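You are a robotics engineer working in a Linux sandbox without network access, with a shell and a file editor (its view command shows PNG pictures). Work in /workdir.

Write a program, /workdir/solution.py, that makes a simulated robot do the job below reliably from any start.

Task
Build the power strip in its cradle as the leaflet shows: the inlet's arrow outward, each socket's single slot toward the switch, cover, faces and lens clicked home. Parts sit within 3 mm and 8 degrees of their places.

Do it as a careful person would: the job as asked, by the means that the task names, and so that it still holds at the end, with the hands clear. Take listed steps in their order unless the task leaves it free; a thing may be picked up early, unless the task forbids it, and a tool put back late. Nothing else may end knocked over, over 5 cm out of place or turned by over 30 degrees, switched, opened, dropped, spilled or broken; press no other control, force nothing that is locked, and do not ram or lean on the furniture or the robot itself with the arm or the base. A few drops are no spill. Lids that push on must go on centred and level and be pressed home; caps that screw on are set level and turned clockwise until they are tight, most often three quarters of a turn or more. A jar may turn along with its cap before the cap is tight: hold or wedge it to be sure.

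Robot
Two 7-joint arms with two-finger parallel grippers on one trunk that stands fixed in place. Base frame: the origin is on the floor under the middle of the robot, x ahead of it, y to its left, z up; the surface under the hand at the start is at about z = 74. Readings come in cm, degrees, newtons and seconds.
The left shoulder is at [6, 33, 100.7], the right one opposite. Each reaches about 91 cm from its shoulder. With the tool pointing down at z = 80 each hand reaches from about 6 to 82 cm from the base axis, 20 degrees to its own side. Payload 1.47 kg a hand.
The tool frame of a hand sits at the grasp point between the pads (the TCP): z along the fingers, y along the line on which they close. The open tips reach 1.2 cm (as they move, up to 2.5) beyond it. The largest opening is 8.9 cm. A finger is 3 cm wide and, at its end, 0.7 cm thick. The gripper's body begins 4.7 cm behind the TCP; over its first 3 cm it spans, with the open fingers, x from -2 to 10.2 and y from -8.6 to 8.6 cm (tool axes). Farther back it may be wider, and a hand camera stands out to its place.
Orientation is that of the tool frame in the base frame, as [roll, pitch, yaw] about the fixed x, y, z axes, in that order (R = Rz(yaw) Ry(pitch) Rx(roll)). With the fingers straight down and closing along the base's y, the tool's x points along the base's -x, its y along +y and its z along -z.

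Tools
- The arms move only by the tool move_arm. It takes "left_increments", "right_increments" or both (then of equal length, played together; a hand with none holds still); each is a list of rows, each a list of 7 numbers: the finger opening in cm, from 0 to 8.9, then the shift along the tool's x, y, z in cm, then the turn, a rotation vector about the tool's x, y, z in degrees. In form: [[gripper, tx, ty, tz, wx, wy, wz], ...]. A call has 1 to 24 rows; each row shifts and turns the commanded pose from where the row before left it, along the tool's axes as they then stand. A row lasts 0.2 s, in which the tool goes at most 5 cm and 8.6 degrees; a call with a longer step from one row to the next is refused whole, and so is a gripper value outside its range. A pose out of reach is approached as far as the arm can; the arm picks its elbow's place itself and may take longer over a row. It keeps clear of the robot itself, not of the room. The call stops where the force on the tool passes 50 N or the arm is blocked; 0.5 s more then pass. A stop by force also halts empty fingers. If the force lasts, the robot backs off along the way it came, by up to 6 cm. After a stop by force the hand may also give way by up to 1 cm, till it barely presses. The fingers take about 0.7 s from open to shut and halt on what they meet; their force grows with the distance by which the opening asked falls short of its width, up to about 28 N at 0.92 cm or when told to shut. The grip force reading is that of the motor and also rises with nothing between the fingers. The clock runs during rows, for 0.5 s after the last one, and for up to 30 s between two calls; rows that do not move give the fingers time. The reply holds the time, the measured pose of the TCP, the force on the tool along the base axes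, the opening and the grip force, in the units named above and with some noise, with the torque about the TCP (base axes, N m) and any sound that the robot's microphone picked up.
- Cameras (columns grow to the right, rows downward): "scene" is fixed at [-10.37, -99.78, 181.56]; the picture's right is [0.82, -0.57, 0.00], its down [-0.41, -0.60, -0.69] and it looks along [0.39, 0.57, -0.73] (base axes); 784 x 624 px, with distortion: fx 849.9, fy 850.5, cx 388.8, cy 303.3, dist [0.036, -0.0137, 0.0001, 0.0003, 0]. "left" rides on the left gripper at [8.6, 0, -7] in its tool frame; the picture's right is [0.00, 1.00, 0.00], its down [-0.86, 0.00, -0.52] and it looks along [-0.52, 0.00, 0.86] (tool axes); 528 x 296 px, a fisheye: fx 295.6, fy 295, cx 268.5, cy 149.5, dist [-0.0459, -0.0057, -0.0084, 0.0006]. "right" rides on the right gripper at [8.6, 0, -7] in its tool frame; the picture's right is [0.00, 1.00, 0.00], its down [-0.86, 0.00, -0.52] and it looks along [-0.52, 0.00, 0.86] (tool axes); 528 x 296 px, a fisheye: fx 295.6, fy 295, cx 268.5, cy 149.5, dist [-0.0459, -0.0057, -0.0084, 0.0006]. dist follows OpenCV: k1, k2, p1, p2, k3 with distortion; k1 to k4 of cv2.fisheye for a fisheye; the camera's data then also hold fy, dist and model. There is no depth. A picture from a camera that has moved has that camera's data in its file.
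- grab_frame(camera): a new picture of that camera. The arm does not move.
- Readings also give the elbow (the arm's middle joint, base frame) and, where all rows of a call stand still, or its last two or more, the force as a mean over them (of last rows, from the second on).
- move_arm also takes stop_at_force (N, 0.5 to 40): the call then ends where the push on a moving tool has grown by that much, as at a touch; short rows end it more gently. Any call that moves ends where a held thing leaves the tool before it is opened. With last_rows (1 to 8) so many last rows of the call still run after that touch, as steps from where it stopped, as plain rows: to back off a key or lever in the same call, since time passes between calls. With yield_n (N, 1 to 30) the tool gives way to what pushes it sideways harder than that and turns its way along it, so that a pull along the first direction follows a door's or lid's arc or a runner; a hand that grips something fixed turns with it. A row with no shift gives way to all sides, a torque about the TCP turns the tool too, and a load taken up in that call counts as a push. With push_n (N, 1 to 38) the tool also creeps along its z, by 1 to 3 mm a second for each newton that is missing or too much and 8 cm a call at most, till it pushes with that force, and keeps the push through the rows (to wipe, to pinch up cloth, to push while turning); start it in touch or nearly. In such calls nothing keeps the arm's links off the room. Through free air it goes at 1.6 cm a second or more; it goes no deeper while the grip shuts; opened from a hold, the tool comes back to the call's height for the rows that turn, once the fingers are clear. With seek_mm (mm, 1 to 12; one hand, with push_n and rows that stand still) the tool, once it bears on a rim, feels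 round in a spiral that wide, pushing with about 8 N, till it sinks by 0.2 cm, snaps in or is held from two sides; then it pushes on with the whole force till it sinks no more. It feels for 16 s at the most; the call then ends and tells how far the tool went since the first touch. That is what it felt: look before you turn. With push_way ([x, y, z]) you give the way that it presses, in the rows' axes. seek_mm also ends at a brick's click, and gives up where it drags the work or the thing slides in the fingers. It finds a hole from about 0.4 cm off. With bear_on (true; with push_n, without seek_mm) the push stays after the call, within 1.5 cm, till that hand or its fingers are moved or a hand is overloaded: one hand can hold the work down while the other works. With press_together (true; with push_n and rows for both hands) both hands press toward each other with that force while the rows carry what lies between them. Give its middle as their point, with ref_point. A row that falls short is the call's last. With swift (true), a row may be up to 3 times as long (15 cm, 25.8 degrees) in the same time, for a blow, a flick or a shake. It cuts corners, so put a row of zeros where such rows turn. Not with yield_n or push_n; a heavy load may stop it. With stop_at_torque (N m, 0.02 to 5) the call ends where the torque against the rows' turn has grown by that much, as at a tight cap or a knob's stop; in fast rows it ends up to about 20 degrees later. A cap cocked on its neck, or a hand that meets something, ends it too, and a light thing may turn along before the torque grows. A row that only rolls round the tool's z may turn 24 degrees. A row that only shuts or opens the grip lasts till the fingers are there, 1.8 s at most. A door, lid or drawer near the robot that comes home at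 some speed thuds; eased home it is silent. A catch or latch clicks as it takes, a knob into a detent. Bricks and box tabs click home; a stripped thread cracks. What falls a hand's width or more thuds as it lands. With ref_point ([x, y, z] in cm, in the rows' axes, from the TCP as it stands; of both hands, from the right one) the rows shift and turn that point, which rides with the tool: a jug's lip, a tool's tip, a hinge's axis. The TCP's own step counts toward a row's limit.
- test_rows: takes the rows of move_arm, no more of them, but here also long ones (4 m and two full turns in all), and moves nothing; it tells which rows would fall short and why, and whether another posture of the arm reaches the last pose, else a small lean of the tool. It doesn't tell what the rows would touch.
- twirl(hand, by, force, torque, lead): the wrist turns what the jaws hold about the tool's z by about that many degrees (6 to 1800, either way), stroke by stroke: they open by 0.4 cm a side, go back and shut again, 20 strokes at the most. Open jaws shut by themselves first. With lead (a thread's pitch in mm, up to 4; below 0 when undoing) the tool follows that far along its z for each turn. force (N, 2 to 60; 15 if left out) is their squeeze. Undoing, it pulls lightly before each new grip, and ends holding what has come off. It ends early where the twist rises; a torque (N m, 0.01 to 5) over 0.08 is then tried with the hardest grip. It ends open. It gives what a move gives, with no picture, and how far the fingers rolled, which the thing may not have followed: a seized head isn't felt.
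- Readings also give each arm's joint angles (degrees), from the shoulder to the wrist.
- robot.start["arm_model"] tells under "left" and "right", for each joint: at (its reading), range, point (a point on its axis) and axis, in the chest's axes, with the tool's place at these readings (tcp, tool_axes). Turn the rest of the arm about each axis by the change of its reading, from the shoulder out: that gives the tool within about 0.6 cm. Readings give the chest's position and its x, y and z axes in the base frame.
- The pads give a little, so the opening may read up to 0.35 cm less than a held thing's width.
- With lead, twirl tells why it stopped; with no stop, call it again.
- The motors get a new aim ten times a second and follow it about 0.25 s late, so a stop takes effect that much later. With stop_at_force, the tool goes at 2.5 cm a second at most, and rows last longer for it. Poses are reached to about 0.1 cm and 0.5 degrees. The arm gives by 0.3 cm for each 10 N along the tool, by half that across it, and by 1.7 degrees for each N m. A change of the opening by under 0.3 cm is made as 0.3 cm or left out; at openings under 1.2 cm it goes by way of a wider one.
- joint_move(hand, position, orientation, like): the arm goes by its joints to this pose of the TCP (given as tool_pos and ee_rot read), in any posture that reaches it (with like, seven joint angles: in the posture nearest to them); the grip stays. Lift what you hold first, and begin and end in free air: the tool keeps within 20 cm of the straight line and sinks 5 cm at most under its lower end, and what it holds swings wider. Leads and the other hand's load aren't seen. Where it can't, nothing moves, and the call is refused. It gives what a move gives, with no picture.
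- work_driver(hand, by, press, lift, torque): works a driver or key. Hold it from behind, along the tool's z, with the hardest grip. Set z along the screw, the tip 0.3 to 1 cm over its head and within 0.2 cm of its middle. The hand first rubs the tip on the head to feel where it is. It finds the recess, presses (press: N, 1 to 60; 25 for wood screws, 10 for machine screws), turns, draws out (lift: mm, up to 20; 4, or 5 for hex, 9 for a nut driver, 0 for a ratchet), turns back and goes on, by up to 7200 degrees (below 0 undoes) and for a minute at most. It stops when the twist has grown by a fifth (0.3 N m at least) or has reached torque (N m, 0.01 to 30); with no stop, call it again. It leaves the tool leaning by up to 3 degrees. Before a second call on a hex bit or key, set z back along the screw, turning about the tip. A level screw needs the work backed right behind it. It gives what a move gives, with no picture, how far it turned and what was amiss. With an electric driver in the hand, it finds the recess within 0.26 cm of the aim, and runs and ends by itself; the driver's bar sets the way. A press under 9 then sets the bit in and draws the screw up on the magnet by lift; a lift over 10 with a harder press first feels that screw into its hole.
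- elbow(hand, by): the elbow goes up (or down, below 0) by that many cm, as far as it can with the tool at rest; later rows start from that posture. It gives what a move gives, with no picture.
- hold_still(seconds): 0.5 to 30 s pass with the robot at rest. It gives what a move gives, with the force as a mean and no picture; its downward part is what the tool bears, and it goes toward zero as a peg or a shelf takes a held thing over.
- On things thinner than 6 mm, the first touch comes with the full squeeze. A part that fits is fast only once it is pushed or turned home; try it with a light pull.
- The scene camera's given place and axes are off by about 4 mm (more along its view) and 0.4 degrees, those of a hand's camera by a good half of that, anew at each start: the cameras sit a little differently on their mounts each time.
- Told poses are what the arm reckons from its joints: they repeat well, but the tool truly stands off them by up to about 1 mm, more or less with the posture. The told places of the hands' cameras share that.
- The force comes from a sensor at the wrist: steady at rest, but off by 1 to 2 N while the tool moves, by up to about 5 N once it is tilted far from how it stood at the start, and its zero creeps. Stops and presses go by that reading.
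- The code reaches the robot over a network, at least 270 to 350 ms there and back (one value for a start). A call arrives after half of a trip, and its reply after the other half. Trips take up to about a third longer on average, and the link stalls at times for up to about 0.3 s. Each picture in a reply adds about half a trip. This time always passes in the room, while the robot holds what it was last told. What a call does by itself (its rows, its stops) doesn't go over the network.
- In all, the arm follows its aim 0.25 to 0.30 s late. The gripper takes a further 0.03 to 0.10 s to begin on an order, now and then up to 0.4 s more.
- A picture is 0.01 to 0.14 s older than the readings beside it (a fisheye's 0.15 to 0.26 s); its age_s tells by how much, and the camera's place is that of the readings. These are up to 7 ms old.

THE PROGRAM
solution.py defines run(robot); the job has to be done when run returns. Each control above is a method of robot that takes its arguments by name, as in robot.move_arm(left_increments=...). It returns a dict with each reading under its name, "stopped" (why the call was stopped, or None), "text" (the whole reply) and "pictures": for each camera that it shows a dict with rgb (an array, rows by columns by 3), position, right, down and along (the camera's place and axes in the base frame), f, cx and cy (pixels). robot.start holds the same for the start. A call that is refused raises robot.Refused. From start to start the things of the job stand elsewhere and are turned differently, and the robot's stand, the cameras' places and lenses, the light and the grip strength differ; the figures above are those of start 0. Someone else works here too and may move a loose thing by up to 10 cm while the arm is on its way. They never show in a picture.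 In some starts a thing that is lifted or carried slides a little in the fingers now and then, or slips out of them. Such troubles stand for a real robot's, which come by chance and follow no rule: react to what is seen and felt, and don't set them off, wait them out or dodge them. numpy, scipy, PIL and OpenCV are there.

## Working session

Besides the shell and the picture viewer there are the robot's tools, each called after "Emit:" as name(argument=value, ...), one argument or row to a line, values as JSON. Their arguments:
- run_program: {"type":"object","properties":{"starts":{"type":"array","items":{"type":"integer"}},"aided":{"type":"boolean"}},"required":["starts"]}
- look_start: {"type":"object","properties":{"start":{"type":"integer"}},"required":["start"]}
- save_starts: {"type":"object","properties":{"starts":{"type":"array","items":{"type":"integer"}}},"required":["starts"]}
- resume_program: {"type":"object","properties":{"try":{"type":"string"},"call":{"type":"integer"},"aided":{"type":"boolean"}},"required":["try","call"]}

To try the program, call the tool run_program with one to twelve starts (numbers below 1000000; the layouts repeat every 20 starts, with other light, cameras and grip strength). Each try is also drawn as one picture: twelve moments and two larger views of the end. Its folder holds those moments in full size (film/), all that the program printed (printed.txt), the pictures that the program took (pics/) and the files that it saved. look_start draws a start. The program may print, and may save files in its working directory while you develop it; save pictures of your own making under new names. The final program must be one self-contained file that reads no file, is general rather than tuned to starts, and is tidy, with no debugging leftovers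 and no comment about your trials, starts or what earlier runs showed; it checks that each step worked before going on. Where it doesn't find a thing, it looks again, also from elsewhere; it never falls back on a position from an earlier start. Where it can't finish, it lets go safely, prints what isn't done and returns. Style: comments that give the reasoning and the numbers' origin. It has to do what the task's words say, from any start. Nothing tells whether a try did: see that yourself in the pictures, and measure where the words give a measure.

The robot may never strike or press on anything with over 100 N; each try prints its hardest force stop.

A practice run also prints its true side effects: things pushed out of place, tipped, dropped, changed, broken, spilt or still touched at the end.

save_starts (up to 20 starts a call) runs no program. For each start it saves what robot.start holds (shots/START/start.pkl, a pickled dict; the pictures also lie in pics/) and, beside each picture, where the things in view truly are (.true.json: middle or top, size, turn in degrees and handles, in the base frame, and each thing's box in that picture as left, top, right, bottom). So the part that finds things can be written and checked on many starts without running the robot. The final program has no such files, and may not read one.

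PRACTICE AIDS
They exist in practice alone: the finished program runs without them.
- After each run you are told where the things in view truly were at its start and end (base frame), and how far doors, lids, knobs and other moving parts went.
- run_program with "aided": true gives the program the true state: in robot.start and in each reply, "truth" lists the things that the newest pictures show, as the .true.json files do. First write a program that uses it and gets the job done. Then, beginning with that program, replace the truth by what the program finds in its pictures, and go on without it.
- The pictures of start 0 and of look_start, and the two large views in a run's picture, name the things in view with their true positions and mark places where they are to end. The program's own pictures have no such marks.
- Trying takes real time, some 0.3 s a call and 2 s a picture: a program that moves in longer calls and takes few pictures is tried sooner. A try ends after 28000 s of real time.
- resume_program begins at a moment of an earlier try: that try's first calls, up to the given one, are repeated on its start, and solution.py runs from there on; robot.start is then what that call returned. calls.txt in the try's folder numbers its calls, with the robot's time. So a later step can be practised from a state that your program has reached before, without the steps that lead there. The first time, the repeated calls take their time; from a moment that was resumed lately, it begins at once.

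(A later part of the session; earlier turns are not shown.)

Emit:
run_program(
  starts=[0,1,2,3,4,5,6,7,8,9,10,11],
  aided=true,
)

```text
start 0: the program ran to its end; ended at 2098 s after 1017 calls; force stops 0; side effects: none; picture: runs/024_start0/film.png
truly, at the start (base frame, cm): lower shell middle [40.3, -25.5, 74.9], turned -87.0 degrees; contact rail middle [58.4, -50.0, 75.2], turned -7.0 degrees; contact rail middle [57.9, -53.8, 75.2], turned -7.0 degrees; mains inlet middle [61.4, 33.9, 75.5], turned 78.0 degrees; rocker switch middle [52.7, 10.0, 76.2], turned -101.0 degrees; sleeved resistor middle [67.9, 30.0, 74.5], turned 147.0 degrees; contact block middle [42.5, 17.1, 75.0], turned 23.0 degrees; safety shutter middle [48.5, 39.6, 74.6], turned -105.0 degrees; contact block middle [45.3, -4.8, 75.0], turned 168.0 degrees; safety shutter middle [67.7, 25.3, 74.6], turned 52.0 degrees; contact block middle [75.3, -11.7, 75.0], turned 23.0 degrees; safety shutter middle [43.1, 24.2, 74.6], turned 93.0 degrees; contact block middle [41.3, 8.3, 75.0], turned -60.0 degrees; safety shutter middle [66.9, 20.4, 74.6], turned -70.0 degrees; strip cover middle [67.7, -8.0, 75.5], turned -91.0 degrees; socket face middle [74.0, -33.1, 74.7], turned -24.0 degrees
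truly, at the end (base frame, cm): lower shell middle [56.8, -13.4, 75.7], turned -90.0 degrees; contact rail middle [55.0, -18.4, 75.9], turned 90.0 degrees; contact rail middle [58.8, -18.4, 75.9], turned 90.0 degrees; mains inlet middle [56.9, 0.8, 76.6], turned -90.0 degrees; rocker switch middle [56.9, -3.2, 77.3], turned -90.0 degrees; sleeved resistor middle [56.8, -6.6, 76.4], turned 90.0 degrees; contact block middle [56.9, -21.2, 76.1], turned 90.0 degrees; safety shutter middle [56.9, -21.3, 77.5], turned -90.0 degrees; contact block middle [56.9, -26.4, 76.1], turned -90.0 degrees; safety shutter middle [56.8, -10.7, 77.5], turned 90.0 degrees; contact block middle [56.8, -10.8, 76.1], turned 90.0 degrees; safety shutter middle [56.9, -26.4, 77.5], turned 90.0 degrees; contact block middle [56.9, -16.0, 76.1], turned -90.0 degrees; safety shutter middle [56.9, -16.0, 77.5], turned 90.0 degrees; strip cover middle [56.8, -13.4, 77.5], turned -90.0 degrees; socket face middle [56.8, -16.0, 79.1], turned -90.0 degrees
real 2567 cpu 195 steps 20 ['[261] TROUBLE the shutter slipped out of the fingers', '[312] TROUBLE the shutter slipped out of the fingers', '[408] TROUBLE the shutter slipped out of the fingers', '[557] TROUBLE the shutter slipped out of the fingers', '[625] TROUBLE the socket face slipped out of the fingers', '[744] TROUBLE the socket face slipped out of the fingers', '[775] TROUBLE the socket face slipped out of the fingers', '[825] TROUBLE the socket face slipped out of the fingers']

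start 1: the program ran to its end; ended at 2344 s after 1007 calls; force stops 0; side effects: none; picture: runs/024_start1/film.png
truly, at the start (base frame, cm): lower shell middle [36.4, -7.9, 74.9], turned -85.0 degrees; contact rail middle [44.1, -31.0, 75.2], turned 2.0 degrees; contact rail middle [44.3, -34.8, 75.2], turned 2.0 degrees; mains inlet middle [28.9, 1.9, 75.5], turned 2.0 degrees; rocker switch middle [58.2, 24.8, 76.2], turned -121.0 degrees; sleeved resistor middle [29.4, 40.7, 74.5], turned 41.0 degrees; contact block middle [34.1, 22.4, 75.0], turned 169.0 degrees; safety shutter middle [29.2, 20.1, 74.6], turned -179.0 degrees; contact block middle [60.6, 36.6, 75.0], turned 26.0 degrees; safety shutter middle [37.6, 32.3, 74.6], turned -66.0 degrees; contact block middle [64.1, 29.8, 75.0], turned -28.0 degrees; safety shutter middle [38.9, 42.3, 74.6], turned 113.0 degrees; contact block middle [40.5, 20.6, 75.0], turned -63.0 degrees; safety shutter middle [46.8, 20.3, 74.6], turned -148.0 degrees; strip cover middle [57.1, -1.5, 75.5], turned 92.0 degrees; socket face middle [52.0, -40.3, 74.7], turned -113.0 degrees
truly, at the end (base frame, cm): lower shell middle [46.8, -3.4, 75.7], turned -90.0 degrees; contact rail middle [48.7, -8.4, 75.9], turned -90.0 degrees; contact rail middle [44.9, -8.4, 75.9], turned -90.0 degrees; mains inlet middle [46.9, 10.8, 76.6], turned -90.0 degrees; rocker switch middle [46.9, 6.7, 77.3], turned -90.0 degrees; sleeved resistor middle [46.8, 3.3, 76.4], turned 90.0 degrees; contact block middle [46.9, -0.8, 76.1], turned -91.0 degrees; safety shutter middle [46.9, -11.3, 77.5], turned -90.0 degrees; contact block middle [46.8, -6.1, 76.1], turned 90.0 degrees; safety shutter middle [32.1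, 7.9, 74.6], turned -62.0 degrees; contact block middle [46.9, -11.3, 76.1], turned -90.0 degrees; safety shutter middle [46.9, -16.4, 77.5], turned 90.0 degrees; contact block middle [46.8, -16.4, 76.1], turned -90.0 degrees; safety shutter middle [46.5, -3.7, 75.9], turned 88.0 degrees; strip cover middle [57.4, -1.5, 75.5], turned 91.0 degrees; socket face middle [52.0, -40.3, 74.7], turned -113.0 degrees
real 2786 cpu 312 steps 12 ['[189] TROUBLE the contact block slipped out of the fingers', '[274] TROUBLE the contact block slipped out of the fingers', '[356] TROUBLE the contact block slipped out of the fingers', '[506] TROUBLE the contact block slipped out of the fingers', '[621] TROUBLE the shutter slipped out of the fingers', '[745] TROUBLE the shutter slipped out of the fingers', '[826] TROUBLE the shutter slipped out of the fingers', '[853] TROUBLE no hand can get at the toppled shutter']

start 2: the program ran to its end; ended at 1119 s after 519 calls; force stops 0; side effects: none; picture: runs/024_start2/film.png
truly, at the start (base frame, cm): lower shell middle [39.1, -7.8, 74.9], turned -98.0 degrees; contact rail middle [58.1, -39.6, 75.2], turned 0.0 degrees; contact rail middle [58.1, -43.4, 75.2], turned 0.0 degrees; mains inlet middle [55.2, 16.8, 75.5], turned 118.0 degrees; rocker switch middle [31.2, -9.0, 76.2], turned 176.0 degrees; sleeved resistor middle [60.3, 26.5, 74.5], turned -128.0 degrees; contact block middle [44.7, 28.0, 75.0], turned 40.0 degrees; safety shutter middle [31.4, 5.0, 74.6], turned 110.0 degrees; contact block middle [65.9, 13.9, 75.0], turned 44.0 degrees; safety shutter middle [76.9, 14.9, 74.6], turned 32.0 degrees; contact block middle [40.7, 15.2, 75.0], turned 75.0 degrees; safety shutter middle [53.4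, 25.0, 74.6], turned -41.0 degrees; contact block middle [46.6, 18.0, 75.0], turned 171.0 degrees; safety shutter middle [79.7, 22.9, 74.6], turned -152.0 degrees; strip cover middle [63.8, -10.9, 75.5], turned -96.0 degrees; socket face middle [33.8, -36.5, 74.7], turned 110.0 degrees
truly, at the end (base frame, cm): lower shell middle [51.8, -13.5, 75.7], turned -90.0 degrees; rocker switch middle [51.9, -3.2, 77.3], turned -90.0 degrees; strip cover middle [51.8, -13.5, 77.5], turned -90.0 degrees; socket face middle [51.8, -10.9, 79.1], turned -90.0 degrees; socket face middle [51.8, -26.5, 79.1], turned -90.0 degrees; socket face middle [51.8, -21.3, 79.1], turned -90.0 degrees; socket face middle [51.8, -16.1, 79.1], turned -90.0 degrees; lamp lens middle [51.8, -6.7, 79.2], turned 98.0 degrees; rail stand middle [58.1, -41.5, 74.5], turned -90.0 degrees
real 1498 cpu 66 steps 20 ['[414] TROUBLE the lens slipped out of the fingers']

start 3: the program ran to its end; ended at 2707 s after 1193 calls; force stops 0; side effects: none; picture: runs/024_start3/film.png
truly, at the start (base frame, cm): lower shell middle [26.0, -27.6, 74.9], turned -87.0 degrees; contact rail middle [43.1, -54.0, 75.2], turned -8.0 degrees; contact rail middle [42.6, -57.8, 75.2], turned -8.0 degrees; mains inlet middle [33.8, -3.4, 75.5], turned 162.0 degrees; rocker switch middle [24.5, 29.6, 76.2], turned 13.0 degrees; sleeved resistor middle [28.5, 2.5, 74.5], turned -120.0 degrees; contact block middle [46.6, 17.9, 75.0], turned 179.0 degrees; safety shutter middle [52.5, 8.7, 74.6], turned -156.0 degrees; contact block middle [68.3, 28.6, 75.0], turned 105.0 degrees; safety shutter middle [37.5, 21.6, 74.6], turned 12.0 degrees; contact block middle [28.7, 22.1, 75.0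], turned 59.0 degrees; safety shutter middle [64.8, 16.3, 74.6], turned 15.0 degrees; contact block middle [52.7, 24.6, 75.0], turned 128.0 degrees; safety shutter middle [29.3, 10.5, 74.6], turned -177.0 degrees; strip cover middle [58.2, -6.5, 75.5], turned -89.0 degrees; socket face middle [31.9, -47.9, 74.7], turned 100.0 degrees
truly, at the end (base frame, cm): lower shell middle [41.8, -13.5, 75.7], turned -90.0 degrees; rocker switch middle [41.9, -3.2, 77.3], turned -90.0 degrees; strip cover middle [41.8, -13.5, 77.5], turned -90.0 degrees; socket face middle [41.8, -10.9, 79.1], turned -90.0 degrees; socket face middle [41.8, -26.5, 79.1], turned -90.0 degrees; socket face middle [41.8, -21.3, 79.1], turned -90.0 degrees; socket face middle [41.8, -16.1, 79.1], turned -90.0 degrees; lamp lens middle [41.8, -6.7, 79.2], turned 95.0 degrees; rail stand middle [42.9, -55.9, 74.5], turned -98.0 degrees
real 3272 cpu 260 steps 20 ['[231] TROUBLE the contact block slipped out of the fingers', '[310] TROUBLE the contact block slipped out of the fingers', '[373] TROUBLE the shutter slipped out of the fingers', '[557] TROUBLE the shutter slipped out of the fingers', '[605] TROUBLE the shutter slipped out of the fingers', '[717] TROUBLE the shutter slipped out of the fingers', '[822] TROUBLE the socket face slipped out of the fingers', '[941] TROUBLE the socket face slipped out of the fingers']

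start 4: the program ran to its end; ended at 743 s after 348 calls; force stops 0; side effects: none; picture: runs/024_start4/film.png
truly, at the start (base frame, cm): lower shell middle [33.7, -12.0, 74.9], turned -88.0 degrees; contact rail middle [44.7, -50.5, 75.2], turned -10.0 degrees; contact rail middle [44.1, -54.3, 75.2], turned -10.0 degrees; mains inlet middle [32.0, 23.1, 75.5], turned 177.0 degrees; rocker switch middle [50.9, 23.2, 76.2], turned 38.0 degrees; sleeved resistor middle [41.9, 38.3, 74.5], turned 53.0 degrees; contact block middle [63.0, 26.0, 75.0], turned 22.0 degrees; safety shutter middle [36.9, 20.2, 74.6], turned 49.0 degrees; contact block middle [55.8, 12.1, 75.0], turned 19.0 degrees; safety shutter middle [56.7, 31.5, 74.6], turned -103.0 degrees; contact block middle [31.6, 29.9, 75.0], turned -39.0 degrees; safety shutter middle [69.7, 30.5, 74.6], turned 101.0 degrees; contact block middle [34.7, 13.1, 75.0], turned 91.0 degrees; safety shutter middle [41.7, 19.6, 74.6], turned 77.0 degrees; strip cover middle [60.3, -15.2, 75.5], turned 86.0 degrees; socket face middle [57.0, -60.4, 74.7], turned 15.0 degrees
truly, at the end (base frame, cm): lower shell middle [46.8, -13.4, 75.7], turned -90.0 degrees; contact rail middle [44.9, -18.3, 75.9], turned 90.0 degrees; contact rail middle [48.7, -18.4, 75.9], turned 90.0 degrees; mains inlet middle [46.9, 0.8, 76.6], turned -90.0 degrees; rocker switch middle [46.9, -3.2, 77.3], turned 90.0 degrees; sleeved resistor middle [47.4, 0.5, 78.6], turned 104.0 degrees; contact block middle [63.0, 26.0, 75.0], turned 22.0 degrees; safety shutter middle [36.9, 20.2, 74.6], turned 49.0 degrees; contact block middle [55.8, 12.1, 75.0], turned 19.0 degrees; safety shutter middle [56.7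, 31.5, 74.6], turned -103.0 degrees; contact block middle [31.6, 29.9, 75.0], turned -39.0 degrees; safety shutter middle [69.7, 30.5, 74.6], turned 101.0 degrees; contact block middle [34.7, 13.1, 75.0], turned 91.0 degrees; safety shutter middle [41.7, 19.6, 74.6], turned 77.0 degrees; strip cover middle [60.3, -15.2, 75.5], turned 86.0 degrees; socket face middle [57.0, -60.4, 74.7], turned 15.0 degrees
real 1040 cpu 72 steps 5 ['[168] TROUBLE the resistor slipped out of the fingers', '[196] TROUBLE the fingers shut to 3.8 cm on the toppled resistor', '[230] TROUBLE row 1 steps farther than a row can; nothing moved', '[239] TROUBLE the fingers shut to 3.8 cm on the toppled resistor', '[270] TROUBLE row 1 steps farther than a row can; nothing moved', '[278] TROUBLE the fingers shut to 3.8 cm on the toppled resistor', '[310] TROUBLE the fingers shut to 3.8 cm on the toppled resistor', '[344] TROUBLE the fingers shut to 3.8 cm on the toppled resistor']

start 5: the program ran to its end; ended at 2340 s after 995 calls; force stops 0; side effects: none; picture: runs/024_start5/film.png
truly, at the start (base frame, cm): lower shell middle [29.8, -7.1, 74.9], turned -92.0 degrees; contact rail middle [42.9, -41.6, 75.2], turned -12.0 degrees; contact rail middle [42.1, -45.3, 75.2], turned -12.0 degrees; mains inlet middle [55.7, 46.2, 75.5], turned 153.0 degrees; rocker switch middle [35.7, 43.0, 76.2], turned -104.0 degrees; sleeved resistor middle [46.9, 26.0, 74.5], turned -167.0 degrees; contact block middle [23.1, 4.5, 75.0], turned 110.0 degrees; safety shutter middle [35.4, 21.5, 74.6], turned 95.0 degrees; contact block middle [38.4, 26.4, 75.0], turned -4.0 degrees; safety shutter middle [41.4, 20.3, 74.6], turned -33.0 degrees; contact block middle [52.1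, 28.6, 75.0], turned -11.0 degrees; safety shutter middle [28.3, 27.6, 74.6], turned 120.0 degrees; contact block middle [29.8, 33.9, 75.0], turned -109.0 degrees; safety shutter middle [47.9, 34.7, 74.6], turned 169.0 degrees; strip cover middle [56.1, -4.3, 75.5], turned 103.0 degrees; socket face middle [30.6, -54.2, 74.7], turned -179.0 degrees
truly, at the end (base frame, cm): lower shell middle [41.8, -3.5, 75.7], turned -90.0 degrees; contact rail middle [39.9, -8.4, 75.9], turned 90.0 degrees; contact rail middle [43.7, -8.4, 75.9], turned 90.0 degrees; mains inlet middle [41.8, 10.7, 76.6], turned -90.0 degrees; rocker switch middle [41.8, 6.8, 77.3], turned 90.0 degrees; sleeved resistor middle [41.8, 3.4, 76.4], turned -90.0 degrees; contact block middle [41.6, -0.8, 76.4], turned -90.0 degrees; safety shutter middle [35.4, 21.5, 74.6], turned 95.0 degrees; contact block middle [41.8, -16.5, 76.1], turned 90.0 degrees; safety shutter middle [41.4, 20.3, 74.6], turned -33.0 degrees; contact block middle [41.8, -6.1, 76.1], turned 90.0 degrees; safety shutter middle [28.3, 27.6, 74.6], turned 120.0 degrees; contact block middle [32.2, 0.1, 75.0], turned 90.0 degrees; safety shutter middle [47.9, 34.7, 74.6], turned 169.0 degrees; strip cover middle [56.1, -4.3, 75.5], turned 103.0 degrees; socket face middle [30.6, -54.2, 74.7], turned -179.0 degrees
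real 2739 cpu 238 steps 9 ['[133] TROUBLE the inlet slipped out of the fingers', '[220] TROUBLE the switch slipped out of the fingers', '[309] TROUBLE the resistor slipped out of the fingers', '[342] TROUBLE the fingers shut to 3.0 cm on the toppled resistor', '[408] TROUBLE the contact block slipped out of the fingers', '[539] TROUBLE the contact block slipped out of the fingers', '[658] TROUBLE the contact block slipped out of the fingers', '[768] TROUBLE the contact block slipped out of the fingers']

start 6: the program ran to its end; ended at 1590 s after 654 calls; force stops 0; side effects: none; picture: runs/024_start6/film.png
truly, at the start (base frame, cm): lower shell middle [49.8, -8.0, 74.9], turned -90.0 degrees; contact rail middle [58.8, -41.0, 75.2], turned 0.0 degrees; contact rail middle [58.8, -44.8, 75.2], turned 0.0 degrees; mains inlet middle [55.2, 20.8, 75.5], turned 43.0 degrees; rocker switch middle [59.4, 35.8, 76.2], turned 142.0 degrees; sleeved resistor middle [85.9, 44.4, 74.5], turned 166.0 degrees; contact block middle [73.6, 13.7, 75.0], turned -157.0 degrees; safety shutter middle [80.2, 34.5, 74.6], turned 78.0 degrees; contact block middle [44.3, 38.3, 75.0], turned 154.0 degrees; safety shutter middle [66.6, 22.0, 74.6], turned -75.0 degrees; contact block middle [57.5, 45.6, 75.0], turned 148.0 degrees; safety shutter middle [74.4, 24.5, 74.6], turned -11.0 degrees; contact block middle [79.0, 10.3, 75.0], turned 105.0 degrees; safety shutter middle [70.1, 30.6, 74.6], turned -158.0 degrees; strip cover middle [73.9, -9.5, 75.5], turned 88.0 degrees; socket face middle [46.8, -29.1, 74.7], turned 89.0 degrees
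truly, at the end (base frame, cm): lower shell middle [61.8, -3.4, 75.7], turned -90.0 degrees; contact rail middle [63.8, -8.4, 75.9], turned -90.0 degrees; contact rail middle [60.0, -8.4, 75.9], turned -90.0 degrees; mains inlet middle [61.9, 10.8, 76.6], turned -90.0 degrees; rocker switch middle [61.9, 6.7, 77.3], turned 90.0 degrees; sleeved resistor middle [61.8, 3.4, 76.4], turned 90.0 degrees; contact block middle [61.9, -6.1, 76.1], turned -90.0 degrees; safety shutter middle [80.2, 34.5, 74.6], turned 78.0 degrees; contact block middle [61.9, -16.5, 76.1], turned 90.0 degrees; safety shutter middle [61.9, -16.5, 77.5], turned 90.0 degrees; contact block middle [61.9, -11.2, 76.1], turned 90.0 degrees; safety shutter middle [61.5, -3.5, 75.7], turned 84.0 degrees; contact block middle [61.8, -0.8, 76.1], turned 89.0 degrees; safety shutter middle [61.9, -11.2, 77.5], turned 90.0 degrees; strip cover middle [73.9, -9.5, 75.5], turned 88.0 degrees; socket face middle [46.8, -29.1, 74.7], turned 89.0 degrees
real 1941 cpu 230 steps 12 ['[273] TROUBLE the shutter slipped out of the fingers', '[350] TROUBLE the shutter slipped out of the fingers', '[460] TROUBLE the shutter slipped out of the fingers', '[482] TROUBLE no hand can get at the toppled shutter', '[509] TROUBLE no hand can get at the toppled shutter', '[537] TROUBLE no hand can get at the toppled shutter', '[566] TROUBLE no hand can get at the toppled shutter', '[592] TROUBLE no hand can get at the toppled shutter']

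start 7: the program ran to its end; ended at 1553 s after 755 calls; force stops 0; side effects: none; picture: runs/024_start7/film.png
truly, at the start (base frame, cm): lower shell middle [30.6, -9.9, 74.9], turned -89.0 degrees; contact rail middle [44.2, -43.2, 75.2], turned 1.0 degrees; contact rail middle [44.3, -47.0, 75.2], turned 1.0 degrees; mains inlet middle [28.9, 9.8, 75.5], turned 64.0 degrees; rocker switch middle [26.4, 39.5, 76.2], turned -175.0 degrees; sleeved resistor middle [55.9, 25.4, 74.5], turned 159.0 degrees; contact block middle [40.3, 43.0, 75.0], turned 160.0 degrees; safety shutter middle [38.7, 35.9, 74.6], turned -118.0 degrees; contact block middle [56.1, 38.7, 75.0], turned -140.0 degrees; safety shutter middle [69.9, 24.2, 74.6], turned -28.0 degrees; contact block middle [50.1, 22.5, 75.0], turned -78.0 degrees; safety shutter middle [52.9, 10.5, 74.6], turned 163.0 degrees; contact block middle [62.3, 13.5, 75.0], turned -169.0 degrees; safety shutter middle [53.3, 17.6, 74.6], turned 125.0 degrees; strip cover middle [50.8, -11.0, 75.5], turned 94.0 degrees; socket face middle [35.4, -55.2, 74.7], turned -8.0 degrees
truly, at the end (base frame, cm): lower shell middle [41.8, -2.3, 76.1], turned -90.0 degrees; contact rail middle [43.7, -7.4, 76.2], turned -90.0 degrees; contact rail middle [39.9, -7.4, 76.2], turned -90.0 degrees; mains inlet middle [40.1, 19.9, 75.5], turned -90.0 degrees; rocker switch middle [26.4, 39.5, 76.2], turned -175.0 degrees; sleeved resistor middle [55.9, 25.4, 74.5], turned 159.0 degrees; contact block middle [40.3, 43.0, 75.0], turned 160.0 degrees; safety shutter middle [38.7, 35.9, 74.6], turned -118.0 degrees; contact block middle [56.1, 38.7, 75.0], turned -140.0 degrees; safety shutter middle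 [69.9, 24.2, 74.6], turned -28.0 degrees; contact block middle [50.1, 22.5, 75.0], turned -78.0 degrees; safety shutter middle [52.9, 10.5, 74.6], turned 163.0 degrees; contact block middle [62.3, 13.5, 75.0], turned -169.0 degrees; safety shutter middle [53.3, 17.6, 74.6], turned 125.0 degrees; strip cover middle [50.8, -11.0, 75.5], turned 94.0 degrees; socket face middle [35.4, -55.2, 74.7], turned -8.0 degrees
real 1963 cpu 217 steps 3 ['[136] TROUBLE the inlet slipped out of the fingers', '[294] TROUBLE no inlet was found', '[392] TROUBLE the inlet does not go into its place', '[464] TROUBLE the inlet does not go into its place', '[534] TROUBLE the inlet does not go into its place', '[605] TROUBLE the inlet does not go into its place', '[675] TROUBLE the inlet does not go into its place', '[746] TROUBLE the inlet does not go into its place']

start 8: the program ran to its end; ended at 1273 s after 595 calls; force stops 0; side effects: none; picture: runs/024_start8/film.png
truly, at the start (base frame, cm): lower shell middle [29.0, -9.6, 74.9], turned -92.0 degrees; contact rail middle [35.2, -46.6, 75.2], turned -1.0 degrees; contact rail middle [35.2, -50.4, 75.2], turned -1.0 degrees; mains inlet middle [65.5, 9.1, 75.5], turned -160.0 degrees; rocker switch middle [35.3, -10.3, 76.2], turned 77.0 degrees; sleeved resistor middle [25.3, 9.4, 74.5], turned -120.0 degrees; contact block middle [53.4, 41.6, 75.0], turned -7.0 degrees; safety shutter middle [50.6, 16.9, 74.6], turned -174.0 degrees; contact block middle [65.6, 26.3, 75.0], turned 0.0 degrees; safety shutter middle [57.7, 17.1, 74.6], turned 96.0 degrees; contact block middle [56.6, 29.7, 75.0], turned -125.0 degrees; safety shutter middle [36.0, 27.9, 74.6], turned 31.0 degrees; contact block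 middle [71.1, 15.1, 75.0], turned -38.0 degrees; safety shutter middle [52.3, 7.7, 74.6], turned 39.0 degrees; strip cover middle [54.0, -11.9, 75.5], turned -93.0 degrees; socket face middle [33.4, -34.2, 74.7], turned -133.0 degrees
truly, at the end (base frame, cm): 
real 1577 cpu 109 steps 13 ['[97] TROUBLE the rail slipped out of the fingers', '[293] TROUBLE the shutter slipped out of the fingers', '[386] TROUBLE the shutter slipped out of the fingers', '[471] TROUBLE the shutter slipped out of the fingers', '[533] TROUBLE the shutter slipped out of the fingers', '[556] TROUBLE the toppled shutter is not between the fingers', '[562] TROUBLE the toppled shutter is not between the fingers', '[568] TROUBLE the toppled shutter is not between the fingers']

start 9: the program ran to its end; ended at 2269 s after 1027 calls; force stops 0; side effects: none; picture: runs/024_start9/film.png
truly, at the start (base frame, cm): lower shell middle [36.5, -21.0, 74.9], turned -92.0 degrees; contact rail middle [48.8, -55.6, 75.2], turned -7.0 degrees; contact rail middle [48.3, -59.3, 75.2], turned -7.0 degrees; mains inlet middle [34.7, 21.7, 75.5], turned 15.0 degrees; rocker switch middle [43.5, 15.8, 76.2], turned -90.0 degrees; sleeved resistor middle [44.3, 8.4, 74.5], turned 101.0 degrees; contact block middle [30.3, 5.0, 75.0], turned 26.0 degrees; safety shutter middle [59.7, 21.4, 74.6], turned 47.0 degrees; contact block middle [52.7, 4.0, 75.0], turned -169.0 degrees; safety shutter middle [57.9, 5.4, 74.6], turned -60.0 degrees; contact block middle [33.9, 0.0, 75.0], turned 14.0 degrees; safety shutter middle [53.3, 9.5, 74.6], turned 8.0 degrees; contact block middle [34.1, 14.8, 75.0], turned -154.0 degrees; safety shutter middle [66.5, 27.4, 74.6], turned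 -79.0 degrees; strip cover middle [59.8, -15.9, 75.5], turned -92.0 degrees; socket face middle [62.2, -39.7, 74.7], turned 13.0 degrees
truly, at the end (base frame, cm): lower shell middle [46.8, -18.4, 75.7], turned -90.0 degrees; contact rail middle [48.7, -23.4, 75.9], turned 90.0 degrees; rocker switch middle [46.8, -8.2, 77.3], turned 90.0 degrees; contact block middle [46.8, -15.8, 76.1], turned 90.0 degrees; strip cover middle [46.8, -18.4, 77.5], turned -90.0 degrees; socket face middle [46.8, -21.0, 79.1], turned -90.0 degrees; socket face middle [46.8, -15.8, 79.1], turned -90.0 degrees; socket face middle [46.8, -31.4, 79.1], turned -90.0 degrees; socket face middle [46.8, -26.2, 79.1], turned -90.0 degrees; lamp lens middle [46.8, -11.6, 79.2], turned -134.0 degrees; rail stand middle [48.5, -57.4, 74.5], turned -97.0 degrees
real 2747 cpu 206 steps 20 ['[239] TROUBLE the shutter slipped out of the fingers', '[265] TROUBLE the toppled shutter slipped out of the fingers', '[374] TROUBLE the shutter slipped out of the fingers', '[456] TROUBLE the shutter slipped out of the fingers', '[524] TROUBLE the shutter slipped out of the fingers', '[626] TROUBLE the socket face slipped out of the fingers', '[783] TROUBLE the socket face slipped out of the fingers', '[857] TROUBLE the socket face slipped out of the fingers']

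start 10: the program ran to its end; ended at 3827 s after 1716 calls; force stops 0; side effects: none; picture: runs/024_start10/film.png
truly, at the start (base frame, cm): lower shell middle [41.6, -4.6, 74.9], turned 95.0 degrees; contact rail middle [47.9, -43.4, 75.2], turned -28.0 degrees; contact rail middle [46.1, -46.8, 75.2], turned -28.0 degrees; mains inlet middle [41.6, 18.9, 75.5], turned 32.0 degrees; rocker switch middle [74.2, 28.8, 76.2], turned -110.0 degrees; sleeved resistor middle [77.4, 19.7, 74.5], turned -66.0 degrees; contact block middle [52.9, 42.0, 75.0], turned 92.0 degrees; safety shutter middle [61.9, 29.3, 74.6], turned 20.0 degrees; contact block middle [67.3, 41.6, 75.0], turned 150.0 degrees; safety shutter middle [68.8, 20.1, 74.6], turned -79.0 degrees; contact block middle [45.5, 26.9, 75.0], turned 174.0 degrees; safety shutter middle [56.6, 27.5, 74.6], turned 148.0 degrees; contact block middle [52.3, 21.2, 75.0], turned -45.0 degrees; safety shutter middle [70.1, 6.0, 74.6], turned -166.0 degrees; strip cover middle [62.4, 2.0, 75.5], turned -93.0 degrees; socket face middle [33.0, -13.9, 74.7], turned -109.0 degrees
truly, at the end (base frame, cm): lower shell middle [51.8, -3.4, 75.7], turned -90.0 degrees; rocker switch middle [51.9, 6.8, 77.3], turned -90.0 degrees; strip cover middle [51.8, -3.4, 77.5], turned -90.0 degrees; socket face middle [51.8, -6.0, 79.1], turned -90.0 degrees; socket face middle [51.8, -16.4, 79.1], turned -90.0 degrees; socket face middle [51.8, -11.2, 79.1], turned -90.0 degrees; socket face middle [51.8, -0.8, 79.1], turned -90.0 degrees; lamp lens middle [51.8, 3.4, 79.2], turned -95.0 degrees; rail stand middle [47.0, -45.1, 74.5], turned -118.0 degrees
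solution.py:870: RuntimeWarning: Mean of empty slice.
  dbg("stray", best and (best.middle, np.degrees(np.arccos(best.pose[2, 2])), _, [edge_support(v, best).mean().round(2).item() for v in views]))  #D
  ret = ret.dtype.type(ret / rcount)
real 4514 cpu 432 steps 20 ['[131] TROUBLE the inlet slipped out of the fingers', '[247] TROUBLE the switch slipped out of the fingers', '[357] TROUBLE the resistor slipped out of the fingers', '[421] TROUBLE the contact block slipped out of the fingers', '[508] TROUBLE the toppled contact block slipped out of the fingers', '[586] TROUBLE the contact block slipped out of the fingers', '[637] TROUBLE the contact block slipped out of the fingers', '[686] TROUBLE the contact block slipped out of the fingers']

start 11: the program ran to its end; ended at 3373 s after 1554 calls; force stops 0; side effects: none; picture: runs/024_start11/film.png
truly, at the start (base frame, cm): lower shell middle [37.0, -0.3, 74.9], turned 84.0 degrees; contact rail middle [56.2, -41.0, 75.2], turned 2.0 degrees; contact rail middle [56.3, -44.8, 75.2], turned 2.0 degrees; mains inlet middle [47.6, 40.0, 75.5], turned 18.0 degrees; rocker switch middle [42.6, 44.8, 76.2], turned 55.0 degrees; sleeved resistor middle [70.9, 7.9, 74.5], turned -65.0 degrees; contact block middle [38.5, 35.6, 75.0], turned 54.0 degrees; safety shutter middle [45.5, 28.7, 74.6], turned -173.0 degrees; contact block middle [62.9, 27.8, 75.0], turned 31.0 degrees; safety shutter middle [81.1, 20.5, 74.6], turned 90.0 degrees; contact block middle [53.8, 33.7, 75.0], turned 92.0 degrees; safety shutter middle [59.1, 36.4, 74.6], turned -30.0 degrees; contact block middle [47.0, 18.5, 75.0], turned 67.0 degrees; safety shutter middle [54.8, 23.6, 74.6], turned 92.0 degrees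; strip cover middle [63.5, -4.5, 75.5], turned -91.0 degrees; socket face middle [54.3, -31.0, 74.7], turned 3.0 degrees
truly, at the end (base frame, cm): lower shell middle [51.8, -3.4, 75.7], turned -90.0 degrees; mains inlet middle [51.9, 10.8, 76.6], turned -90.0 degrees; rocker switch middle [51.9, 6.7, 77.3], turned 90.0 degrees; strip cover middle [51.8, -3.4, 77.5], turned -90.0 degrees; socket face middle [51.8, -6.0, 79.1], turned -90.0 degrees; socket face middle [51.8, -11.2, 79.1], turned -90.0 degrees; socket face middle [51.8, -0.8, 79.1], turned -90.0 degrees; socket face middle [51.8, -16.4, 79.1], turned -90.0 degrees; lamp lens middle [51.9, 3.4, 79.2], turned -95.0 degrees; rail stand middle [56.3, -42.8, 74.5], turned -88.0 degrees
real 4063 cpu 380 steps 20 ['[77] TROUBLE the shell is not between the fingers', '[169] TROUBLE the resistor slipped out of the fingers', '[201] TROUBLE the fingers shut to 3.0 cm on the toppled resistor', '[227] TROUBLE no hand can get at the toppled resistor', '[294] TROUBLE the contact block slipped out of the fingers', '[442] TROUBLE the contact block slipped out of the fingers', '[548] TROUBLE the contact block slipped out of the fingers', '[666] TROUBLE the contact block slipped out of the fingers']
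```

```bash
cd /workdir && for s in 0 1 2 3 4 5 6 7 8 9 10 11; do echo "$s drops $(grep -c DROPPED runs/024_start$s/log.txt) straylooks $(grep -c '\] stray' runs/024_start$s/log.txt) troubles $(grep -c TROUBLE runs/024_start$s/log.txt) trace $(grep -c Traceback runs/024_start$s/log.txt)"; done; for s in 4 5 7 8; do echo "== $s"; grep -E 'TROUBLE|DROPPED|\] stray|PLAN|Traceback' runs/024_start$s/log.txt | sed 's/np.float64//g; s/array//g' | awk '/DROPPED/{n=NR} {l[NR]=$0} END{for(i=n;i<=NR&&i<n+12;i++)print substr(l[i],1,190)}'; done
```

```text
0 drops 7 straylooks 2 troubles 10 trace 0
1 drops 7 straylooks 8 troubles 14 trace 1
2 drops 1 straylooks 0 troubles 1 trace 0
3 drops 11 straylooks 4 troubles 15 trace 0
4 drops 1 straylooks 5 troubles 8 trace 1
5 drops 7 straylooks 5 troubles 15 trace 1
6 drops 3 straylooks 7 troubles 10 trace 1
7 drops 1 straylooks 4 troubles 8 trace 1
8 drops 4 straylooks 1 troubles 12 trace 1
9 drops 9 straylooks 1 troubles 11 trace 0
10 drops 16 straylooks 5 troubles 22 trace 0
11 drops 14 straylooks 7 troubles 17 trace 0
== 4
[168] DROPPED resistor 1 [46.81 -6.53 80.88]
[168] TROUBLE the resistor slipped out of the fingers 
[190] stray (([46.91,  1.55, 78.63]), (54.785870414447764), (167.0307313273924), [0.71, 0.69, 0.77, 0.78, 0.85, 0.88])
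[190] PLAN toppled resistor set down right [46.91  1.55 78.63] yaw -88.13 lean -0.0 2.04 3.84 [36.    0.   74.07]
[196] TROUBLE the fingers shut to 3.8 cm on the toppled resistor 
[223] stray (([46.96,  1.56, 78.6 ]), (148.0766985637048), (155.93494612257513), [0.53, 0.77, 0.63, 0.89, 0.86, 0.84])
[223] PLAN toppled resistor set down right [46.96  1.56 78.6 ] yaw 92.12 lean -0.0 2.0 3.8 [36.    0.   74.07]
[230] TROUBLE row 1 steps farther than a row can; nothing moved 
[231] PLAN toppled resistor set down right [46.77  1.9  78.6 ] yaw 106.23 lean -0.0 2.0 3.8 [36.    0.   74.07]
[239] TROUBLE the fingers shut to 3.8 cm on the toppled resistor 
[265] stray (([46.94,  1.54, 78.61]), (149.7454671080437), (151.10679548730764), [0.52, 0.65, 0.84, 0.89, 0.73, 0.79])
[265] PLAN toppled resistor set down right [46.94  1.54 78.61] yaw -88.26 lean -0.0 2.0 3.8 [36.    0.   74.07]
== 5
[768] DROPPED contact block 1 [41.81 -0.69 80.98]
[768] TROUBLE the contact block slipped out of the fingers 
[797] stray (([ 41.81, -11.2 ,  77.81]), (171.85242680233355), (106.17458727365457), [0.51, 0.38, 0.34, 0.35, 0.55, 0.49])
[797] PLAN toppled contact block set down right [ 41.81 -11.22  77.84] yaw 175.87 lean -0.0 3.21 5.01 [32.    0.   74.05]
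[802] TROUBLE the toppled contact block is not between the fingers 
[803] PLAN toppled contact block set down right [ 41.95 -11.19  77.84] yaw 174.59 lean -0.0 3.21 5.01 [32.    0.   74.05]
[809] TROUBLE the toppled contact block is not between the fingers 
[810] PLAN toppled contact block set down right [ 41.99 -11.17  77.84] yaw -5.82 lean -0.0 3.21 5.01 [32.    0.   74.05]
[817] TROUBLE the toppled contact block is not between the fingers 
[818] PLAN toppled contact block set down right [ 41.62 -11.11  77.84] yaw -5.61 lean -0.0 3.21 5.01 [32.    0.   74.05]
[855] PLAN contact block insert right [32.81  0.15 75.07] yaw -164.94 lean -0.0 3.0 4.8 [41.74 -0.68 75.1 ]
[866] TROUBLE the contact block met something over its place 
== 7
[136] DROPPED inlet 0 [41.77 10.78 80.99]
[136] TROUBLE the inlet slipped out of the fingers 
[163] stray (([40.51, 10.95, 77.1 ]), (99.59691058572672), (66.39753060631652), [0.34, 0.33, 0.32, 0.4, 0.45, 0.28])
[275] stray (([40.7 , 11.02, 77.21]), (69.51680474236153), (43.22778884850094), [0.32, 0.35, 0.29, 0.3, 0.4, 0.34])
[294] stray (([50.1 , -8.81, 78.72]), (92.84710129005958), (82.25203860754587), [0.64, 0.6, 0.29, 0.19, 0.27, 0.16])
[294] TROUBLE no inlet was found 
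[318] stray (([40.73, 10.87, 77.1 ]), (105.50880410575468), (114.78207105144865), [0.34, 0.39, 0.52, 0.43, 0.39, 0.32])
[318] PLAN toppled inlet set down right [40.73 10.87 77.1 ] yaw 176.28 lean -0.0 3.88 5.68 [32.    0.   74.03]
[347] PLAN inlet insert right [32.01 -0.16 75.53] yaw -3.49 lean -0.0 2.2 4.0 [41.8  10.83 75.08]
[392] TROUBLE the inlet does not go into its place 
[417] PLAN inlet insert right [39.93 20.02 75.53] yaw 179.0 lean -0.0 2.2 4.0 [41.8  10.83 75.08]
[464] TROUBLE the inlet does not go into its place 
== 8
[533] DROPPED shutter 1 [41.91 -5.82 80.98]
[533] TROUBLE the shutter slipped out of the fingers 
[551] PLAN toppled shutter tip right [48.23 -3.43 74.59] yaw 171.65 lean -13.0 1.41 3.21 [52.39 11.6  74.95]
[556] TROUBLE the toppled shutter is not between the fingers 
[557] PLAN toppled shutter tip right [48.23 -3.39 74.59] yaw 172.19 lean -13.0 1.41 3.21 [52.39 11.6  74.95]
[562] TROUBLE the toppled shutter is not between the fingers 
[563] PLAN toppled shutter tip right [48.21 -3.41 74.59] yaw 172.56 lean -13.0 1.41 3.21 [52.39 11.6  74.95]
[568] TROUBLE the toppled shutter is not between the fingers 
[569] PLAN toppled shutter tip right [48.26 -3.4  74.59] yaw 171.31 lean -13.0 1.41 3.21 [52.39 11.6  74.95]
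[574] TROUBLE the toppled shutter is not between the fingers 
[575] PLAN toppled shutter tip right [48.23 -3.41 74.59] yaw 172.16 lean -13.0 1.41 3.21 [52.39 11.6  74.95]
[580] TROUBLE the toppled shutter is not between the fingers 
```

```bash
cd /workdir && grep -nE '^\s+\.(19[1-9]|22[5-9]|230) |\[(19[1-9]|22[5-9]|230)\]' runs/024_start4/log.txt | cut -c1-210 | head -30; ls runs/024_start4 | grep -E 'v(19|22|23)' | tr '\n' ' '; ls runs/024_start8 | grep -E 'v5[3-6]' | tr '\n' ' '; cat dev/sh.py
```

```text
249:    .191 r 8  [46.94  1.61 83.54] off [ 0.03  0.06  0.01  0.31 -0.39  0.03] F [ 0.  -0.2  0.6] w 3.87 J [  9. 112. -49.]  
250:[192] close toppled resistor [46.91  1.55 78.63] -89.56 0.88
251:    .193 r 7 {'stop_at_force': 6.0} [46.91  1.64 80.87] off [ 0.    0.08 -0.01  0.2  -0.3   0.26] F [-0.1  0.   1.1] w 3.87 J [  8. 113. -47.]  
252:[194] bottom [0.02 0.02 0.  ] -0.65 0.78
253:    .195 r 1  [46.94  1.64 80.99] off [ 0.03  0.    0.12  0.2  -0.3   0.26] F [-0.3 -0.1  1.2] w 3.75 J [  8. 113. -47.]  
254:    .196 r 1  [46.94  1.64 80.99] off [ 0.03  0.    0.12  0.2  -0.3   0.26] F [-0.3 -0.1  1.1] w 4.44 J [  8. 113. -47.]  
255:[196] TROUBLE the fingers shut to 3.8 cm on the toppled resistor 
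257:    .198 r 1  [46.95  1.67 82.43] off [ 0.04  0.03  0.08  0.1  -0.2   0.26] F [0.  0.  0.9] w 8.88 J [  8. 112. -47.]  
258:    .199 r 12  [43.14  1.54 93.6 ] off [-0.11  0.01 -0.01  0.17 -0.4   0.4 ] F [-0.1 -0.7  1.1] w 8.88 J [  6. 132.  81.]  
277:    .225 r 12  [47.01  1.61 83.53] off [ 0.05  0.05  0.   -0.08 -0.4   0.18] F [-0.1  0.1  0.3] w 3.81 J [-46. 110. 110.]  
278:[226] elbow [ 56.3  22.6 -17.3 111.6   8.5  46.8 121.9] [ 0.05  0.02 -0.09] None
279:[227] close toppled resistor [46.92  1.6  78.6 ] 91.34 0.79
280:    .228 r 6 {'stop_at_force': 6.0} [46.93  1.58 80.82] off [ 0.01 -0.02 -0.07 -0.19 -0.4   0.06] F [-0.6 -0.1  1. ] w 3.81 J [-17. 112. 122.]  
281:[229] bottom [-0.15  0.3   0.  ] 14.89 0.74
282:[230] TROUBLE row 1 steps farther than a row can; nothing moved 
v190_stray.jpg v192_close.jpg v192_note.jpg v194_bottom.jpg v197_trouble.jpg v223_stray.jpg v227_close.jpg v227_note.jpg v229_bottom.jpg v231_trouble.jpg v234_close.jpg v234_note.jpg v237_bottom.jpg v530_bottom.jpg v534_trouble.jpg v536_note.jpg v551_identify.jpg v554_close.jpg v554_note.jpg v556_bottom.jpg v557_trouble.jpg v560_close.jpg v560_note.jpg v562_bottom.jpg v563_trouble.jpg v566_close.jpg v566_note.jpg v568_bottom.jpg v569_trouble.jpg import sys,glob,cv2,numpy as np
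# sh.py RUN[:START] cols pattern...
r=sys.argv[1].split(':')
d=glob.glob('/workdir/runs/%03d_%s'%(int(r[0]),'start'+r[1] if r[1:] else '*'))[0]; cols=int(sys.argv[2])
fs=sum([sorted(glob.glob(f'{d}/v{p}*.jpg')) for p in sys.argv[3:]],[])
ims=[]
for f in fs:
    im=cv2.imread(f); cv2.putText(im,f.split('/')[-1][:-4],(5,20),0,.7,(0,255,255),2)
    w=min(1056,1700//cols); ims.append(cv2.resize(im,(w,w*592//1056),interpolation=cv2.INTER_AREA))
ims+=[ims[0]*0]*(-len(ims)%cols)
cv2.imwrite('/tmp/a.png',np.vstack([np.hstack(ims[i:i+cols]) for i in range(0,len(ims),cols)]))
```

```bash
cd /workdir && python3 dev/sh.py 24:4 3 192_close 194_bottom 229_bottom && cp /tmp/a.png /tmp/b.png && python3 dev/sh.py 24:8 3 554_close 556_bottom 562_bottom && python3 -c "
import cv2,numpy as np
cv2.imwrite('/tmp/a.png',np.vstack([cv2.imread('/tmp/b.png'),cv2.imread('/tmp/a.png')]))"; grep -E '\[55[1-6]\]' runs/024_start8/log.txt | cut -c1-200
```

```text
[551] IDENTIFY 3 ['toppled shutter 2 82: 107', 'toppled shutter 2 82: 106', 'shutter 81: 69']
[551] PLAN toppled shutter tip right [48.23 -3.43 74.59] yaw 171.65 lean -13.0 1.41 3.21 [52.39 11.6  74.95]
[554] close toppled shutter [48.23 -3.39 74.59] 82.19 0.85
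[556] bottom [ 0.02 -0.04 -0.  ] 1.82 0.32
[556] TROUBLE the toppled shutter is not between the fingers 
```

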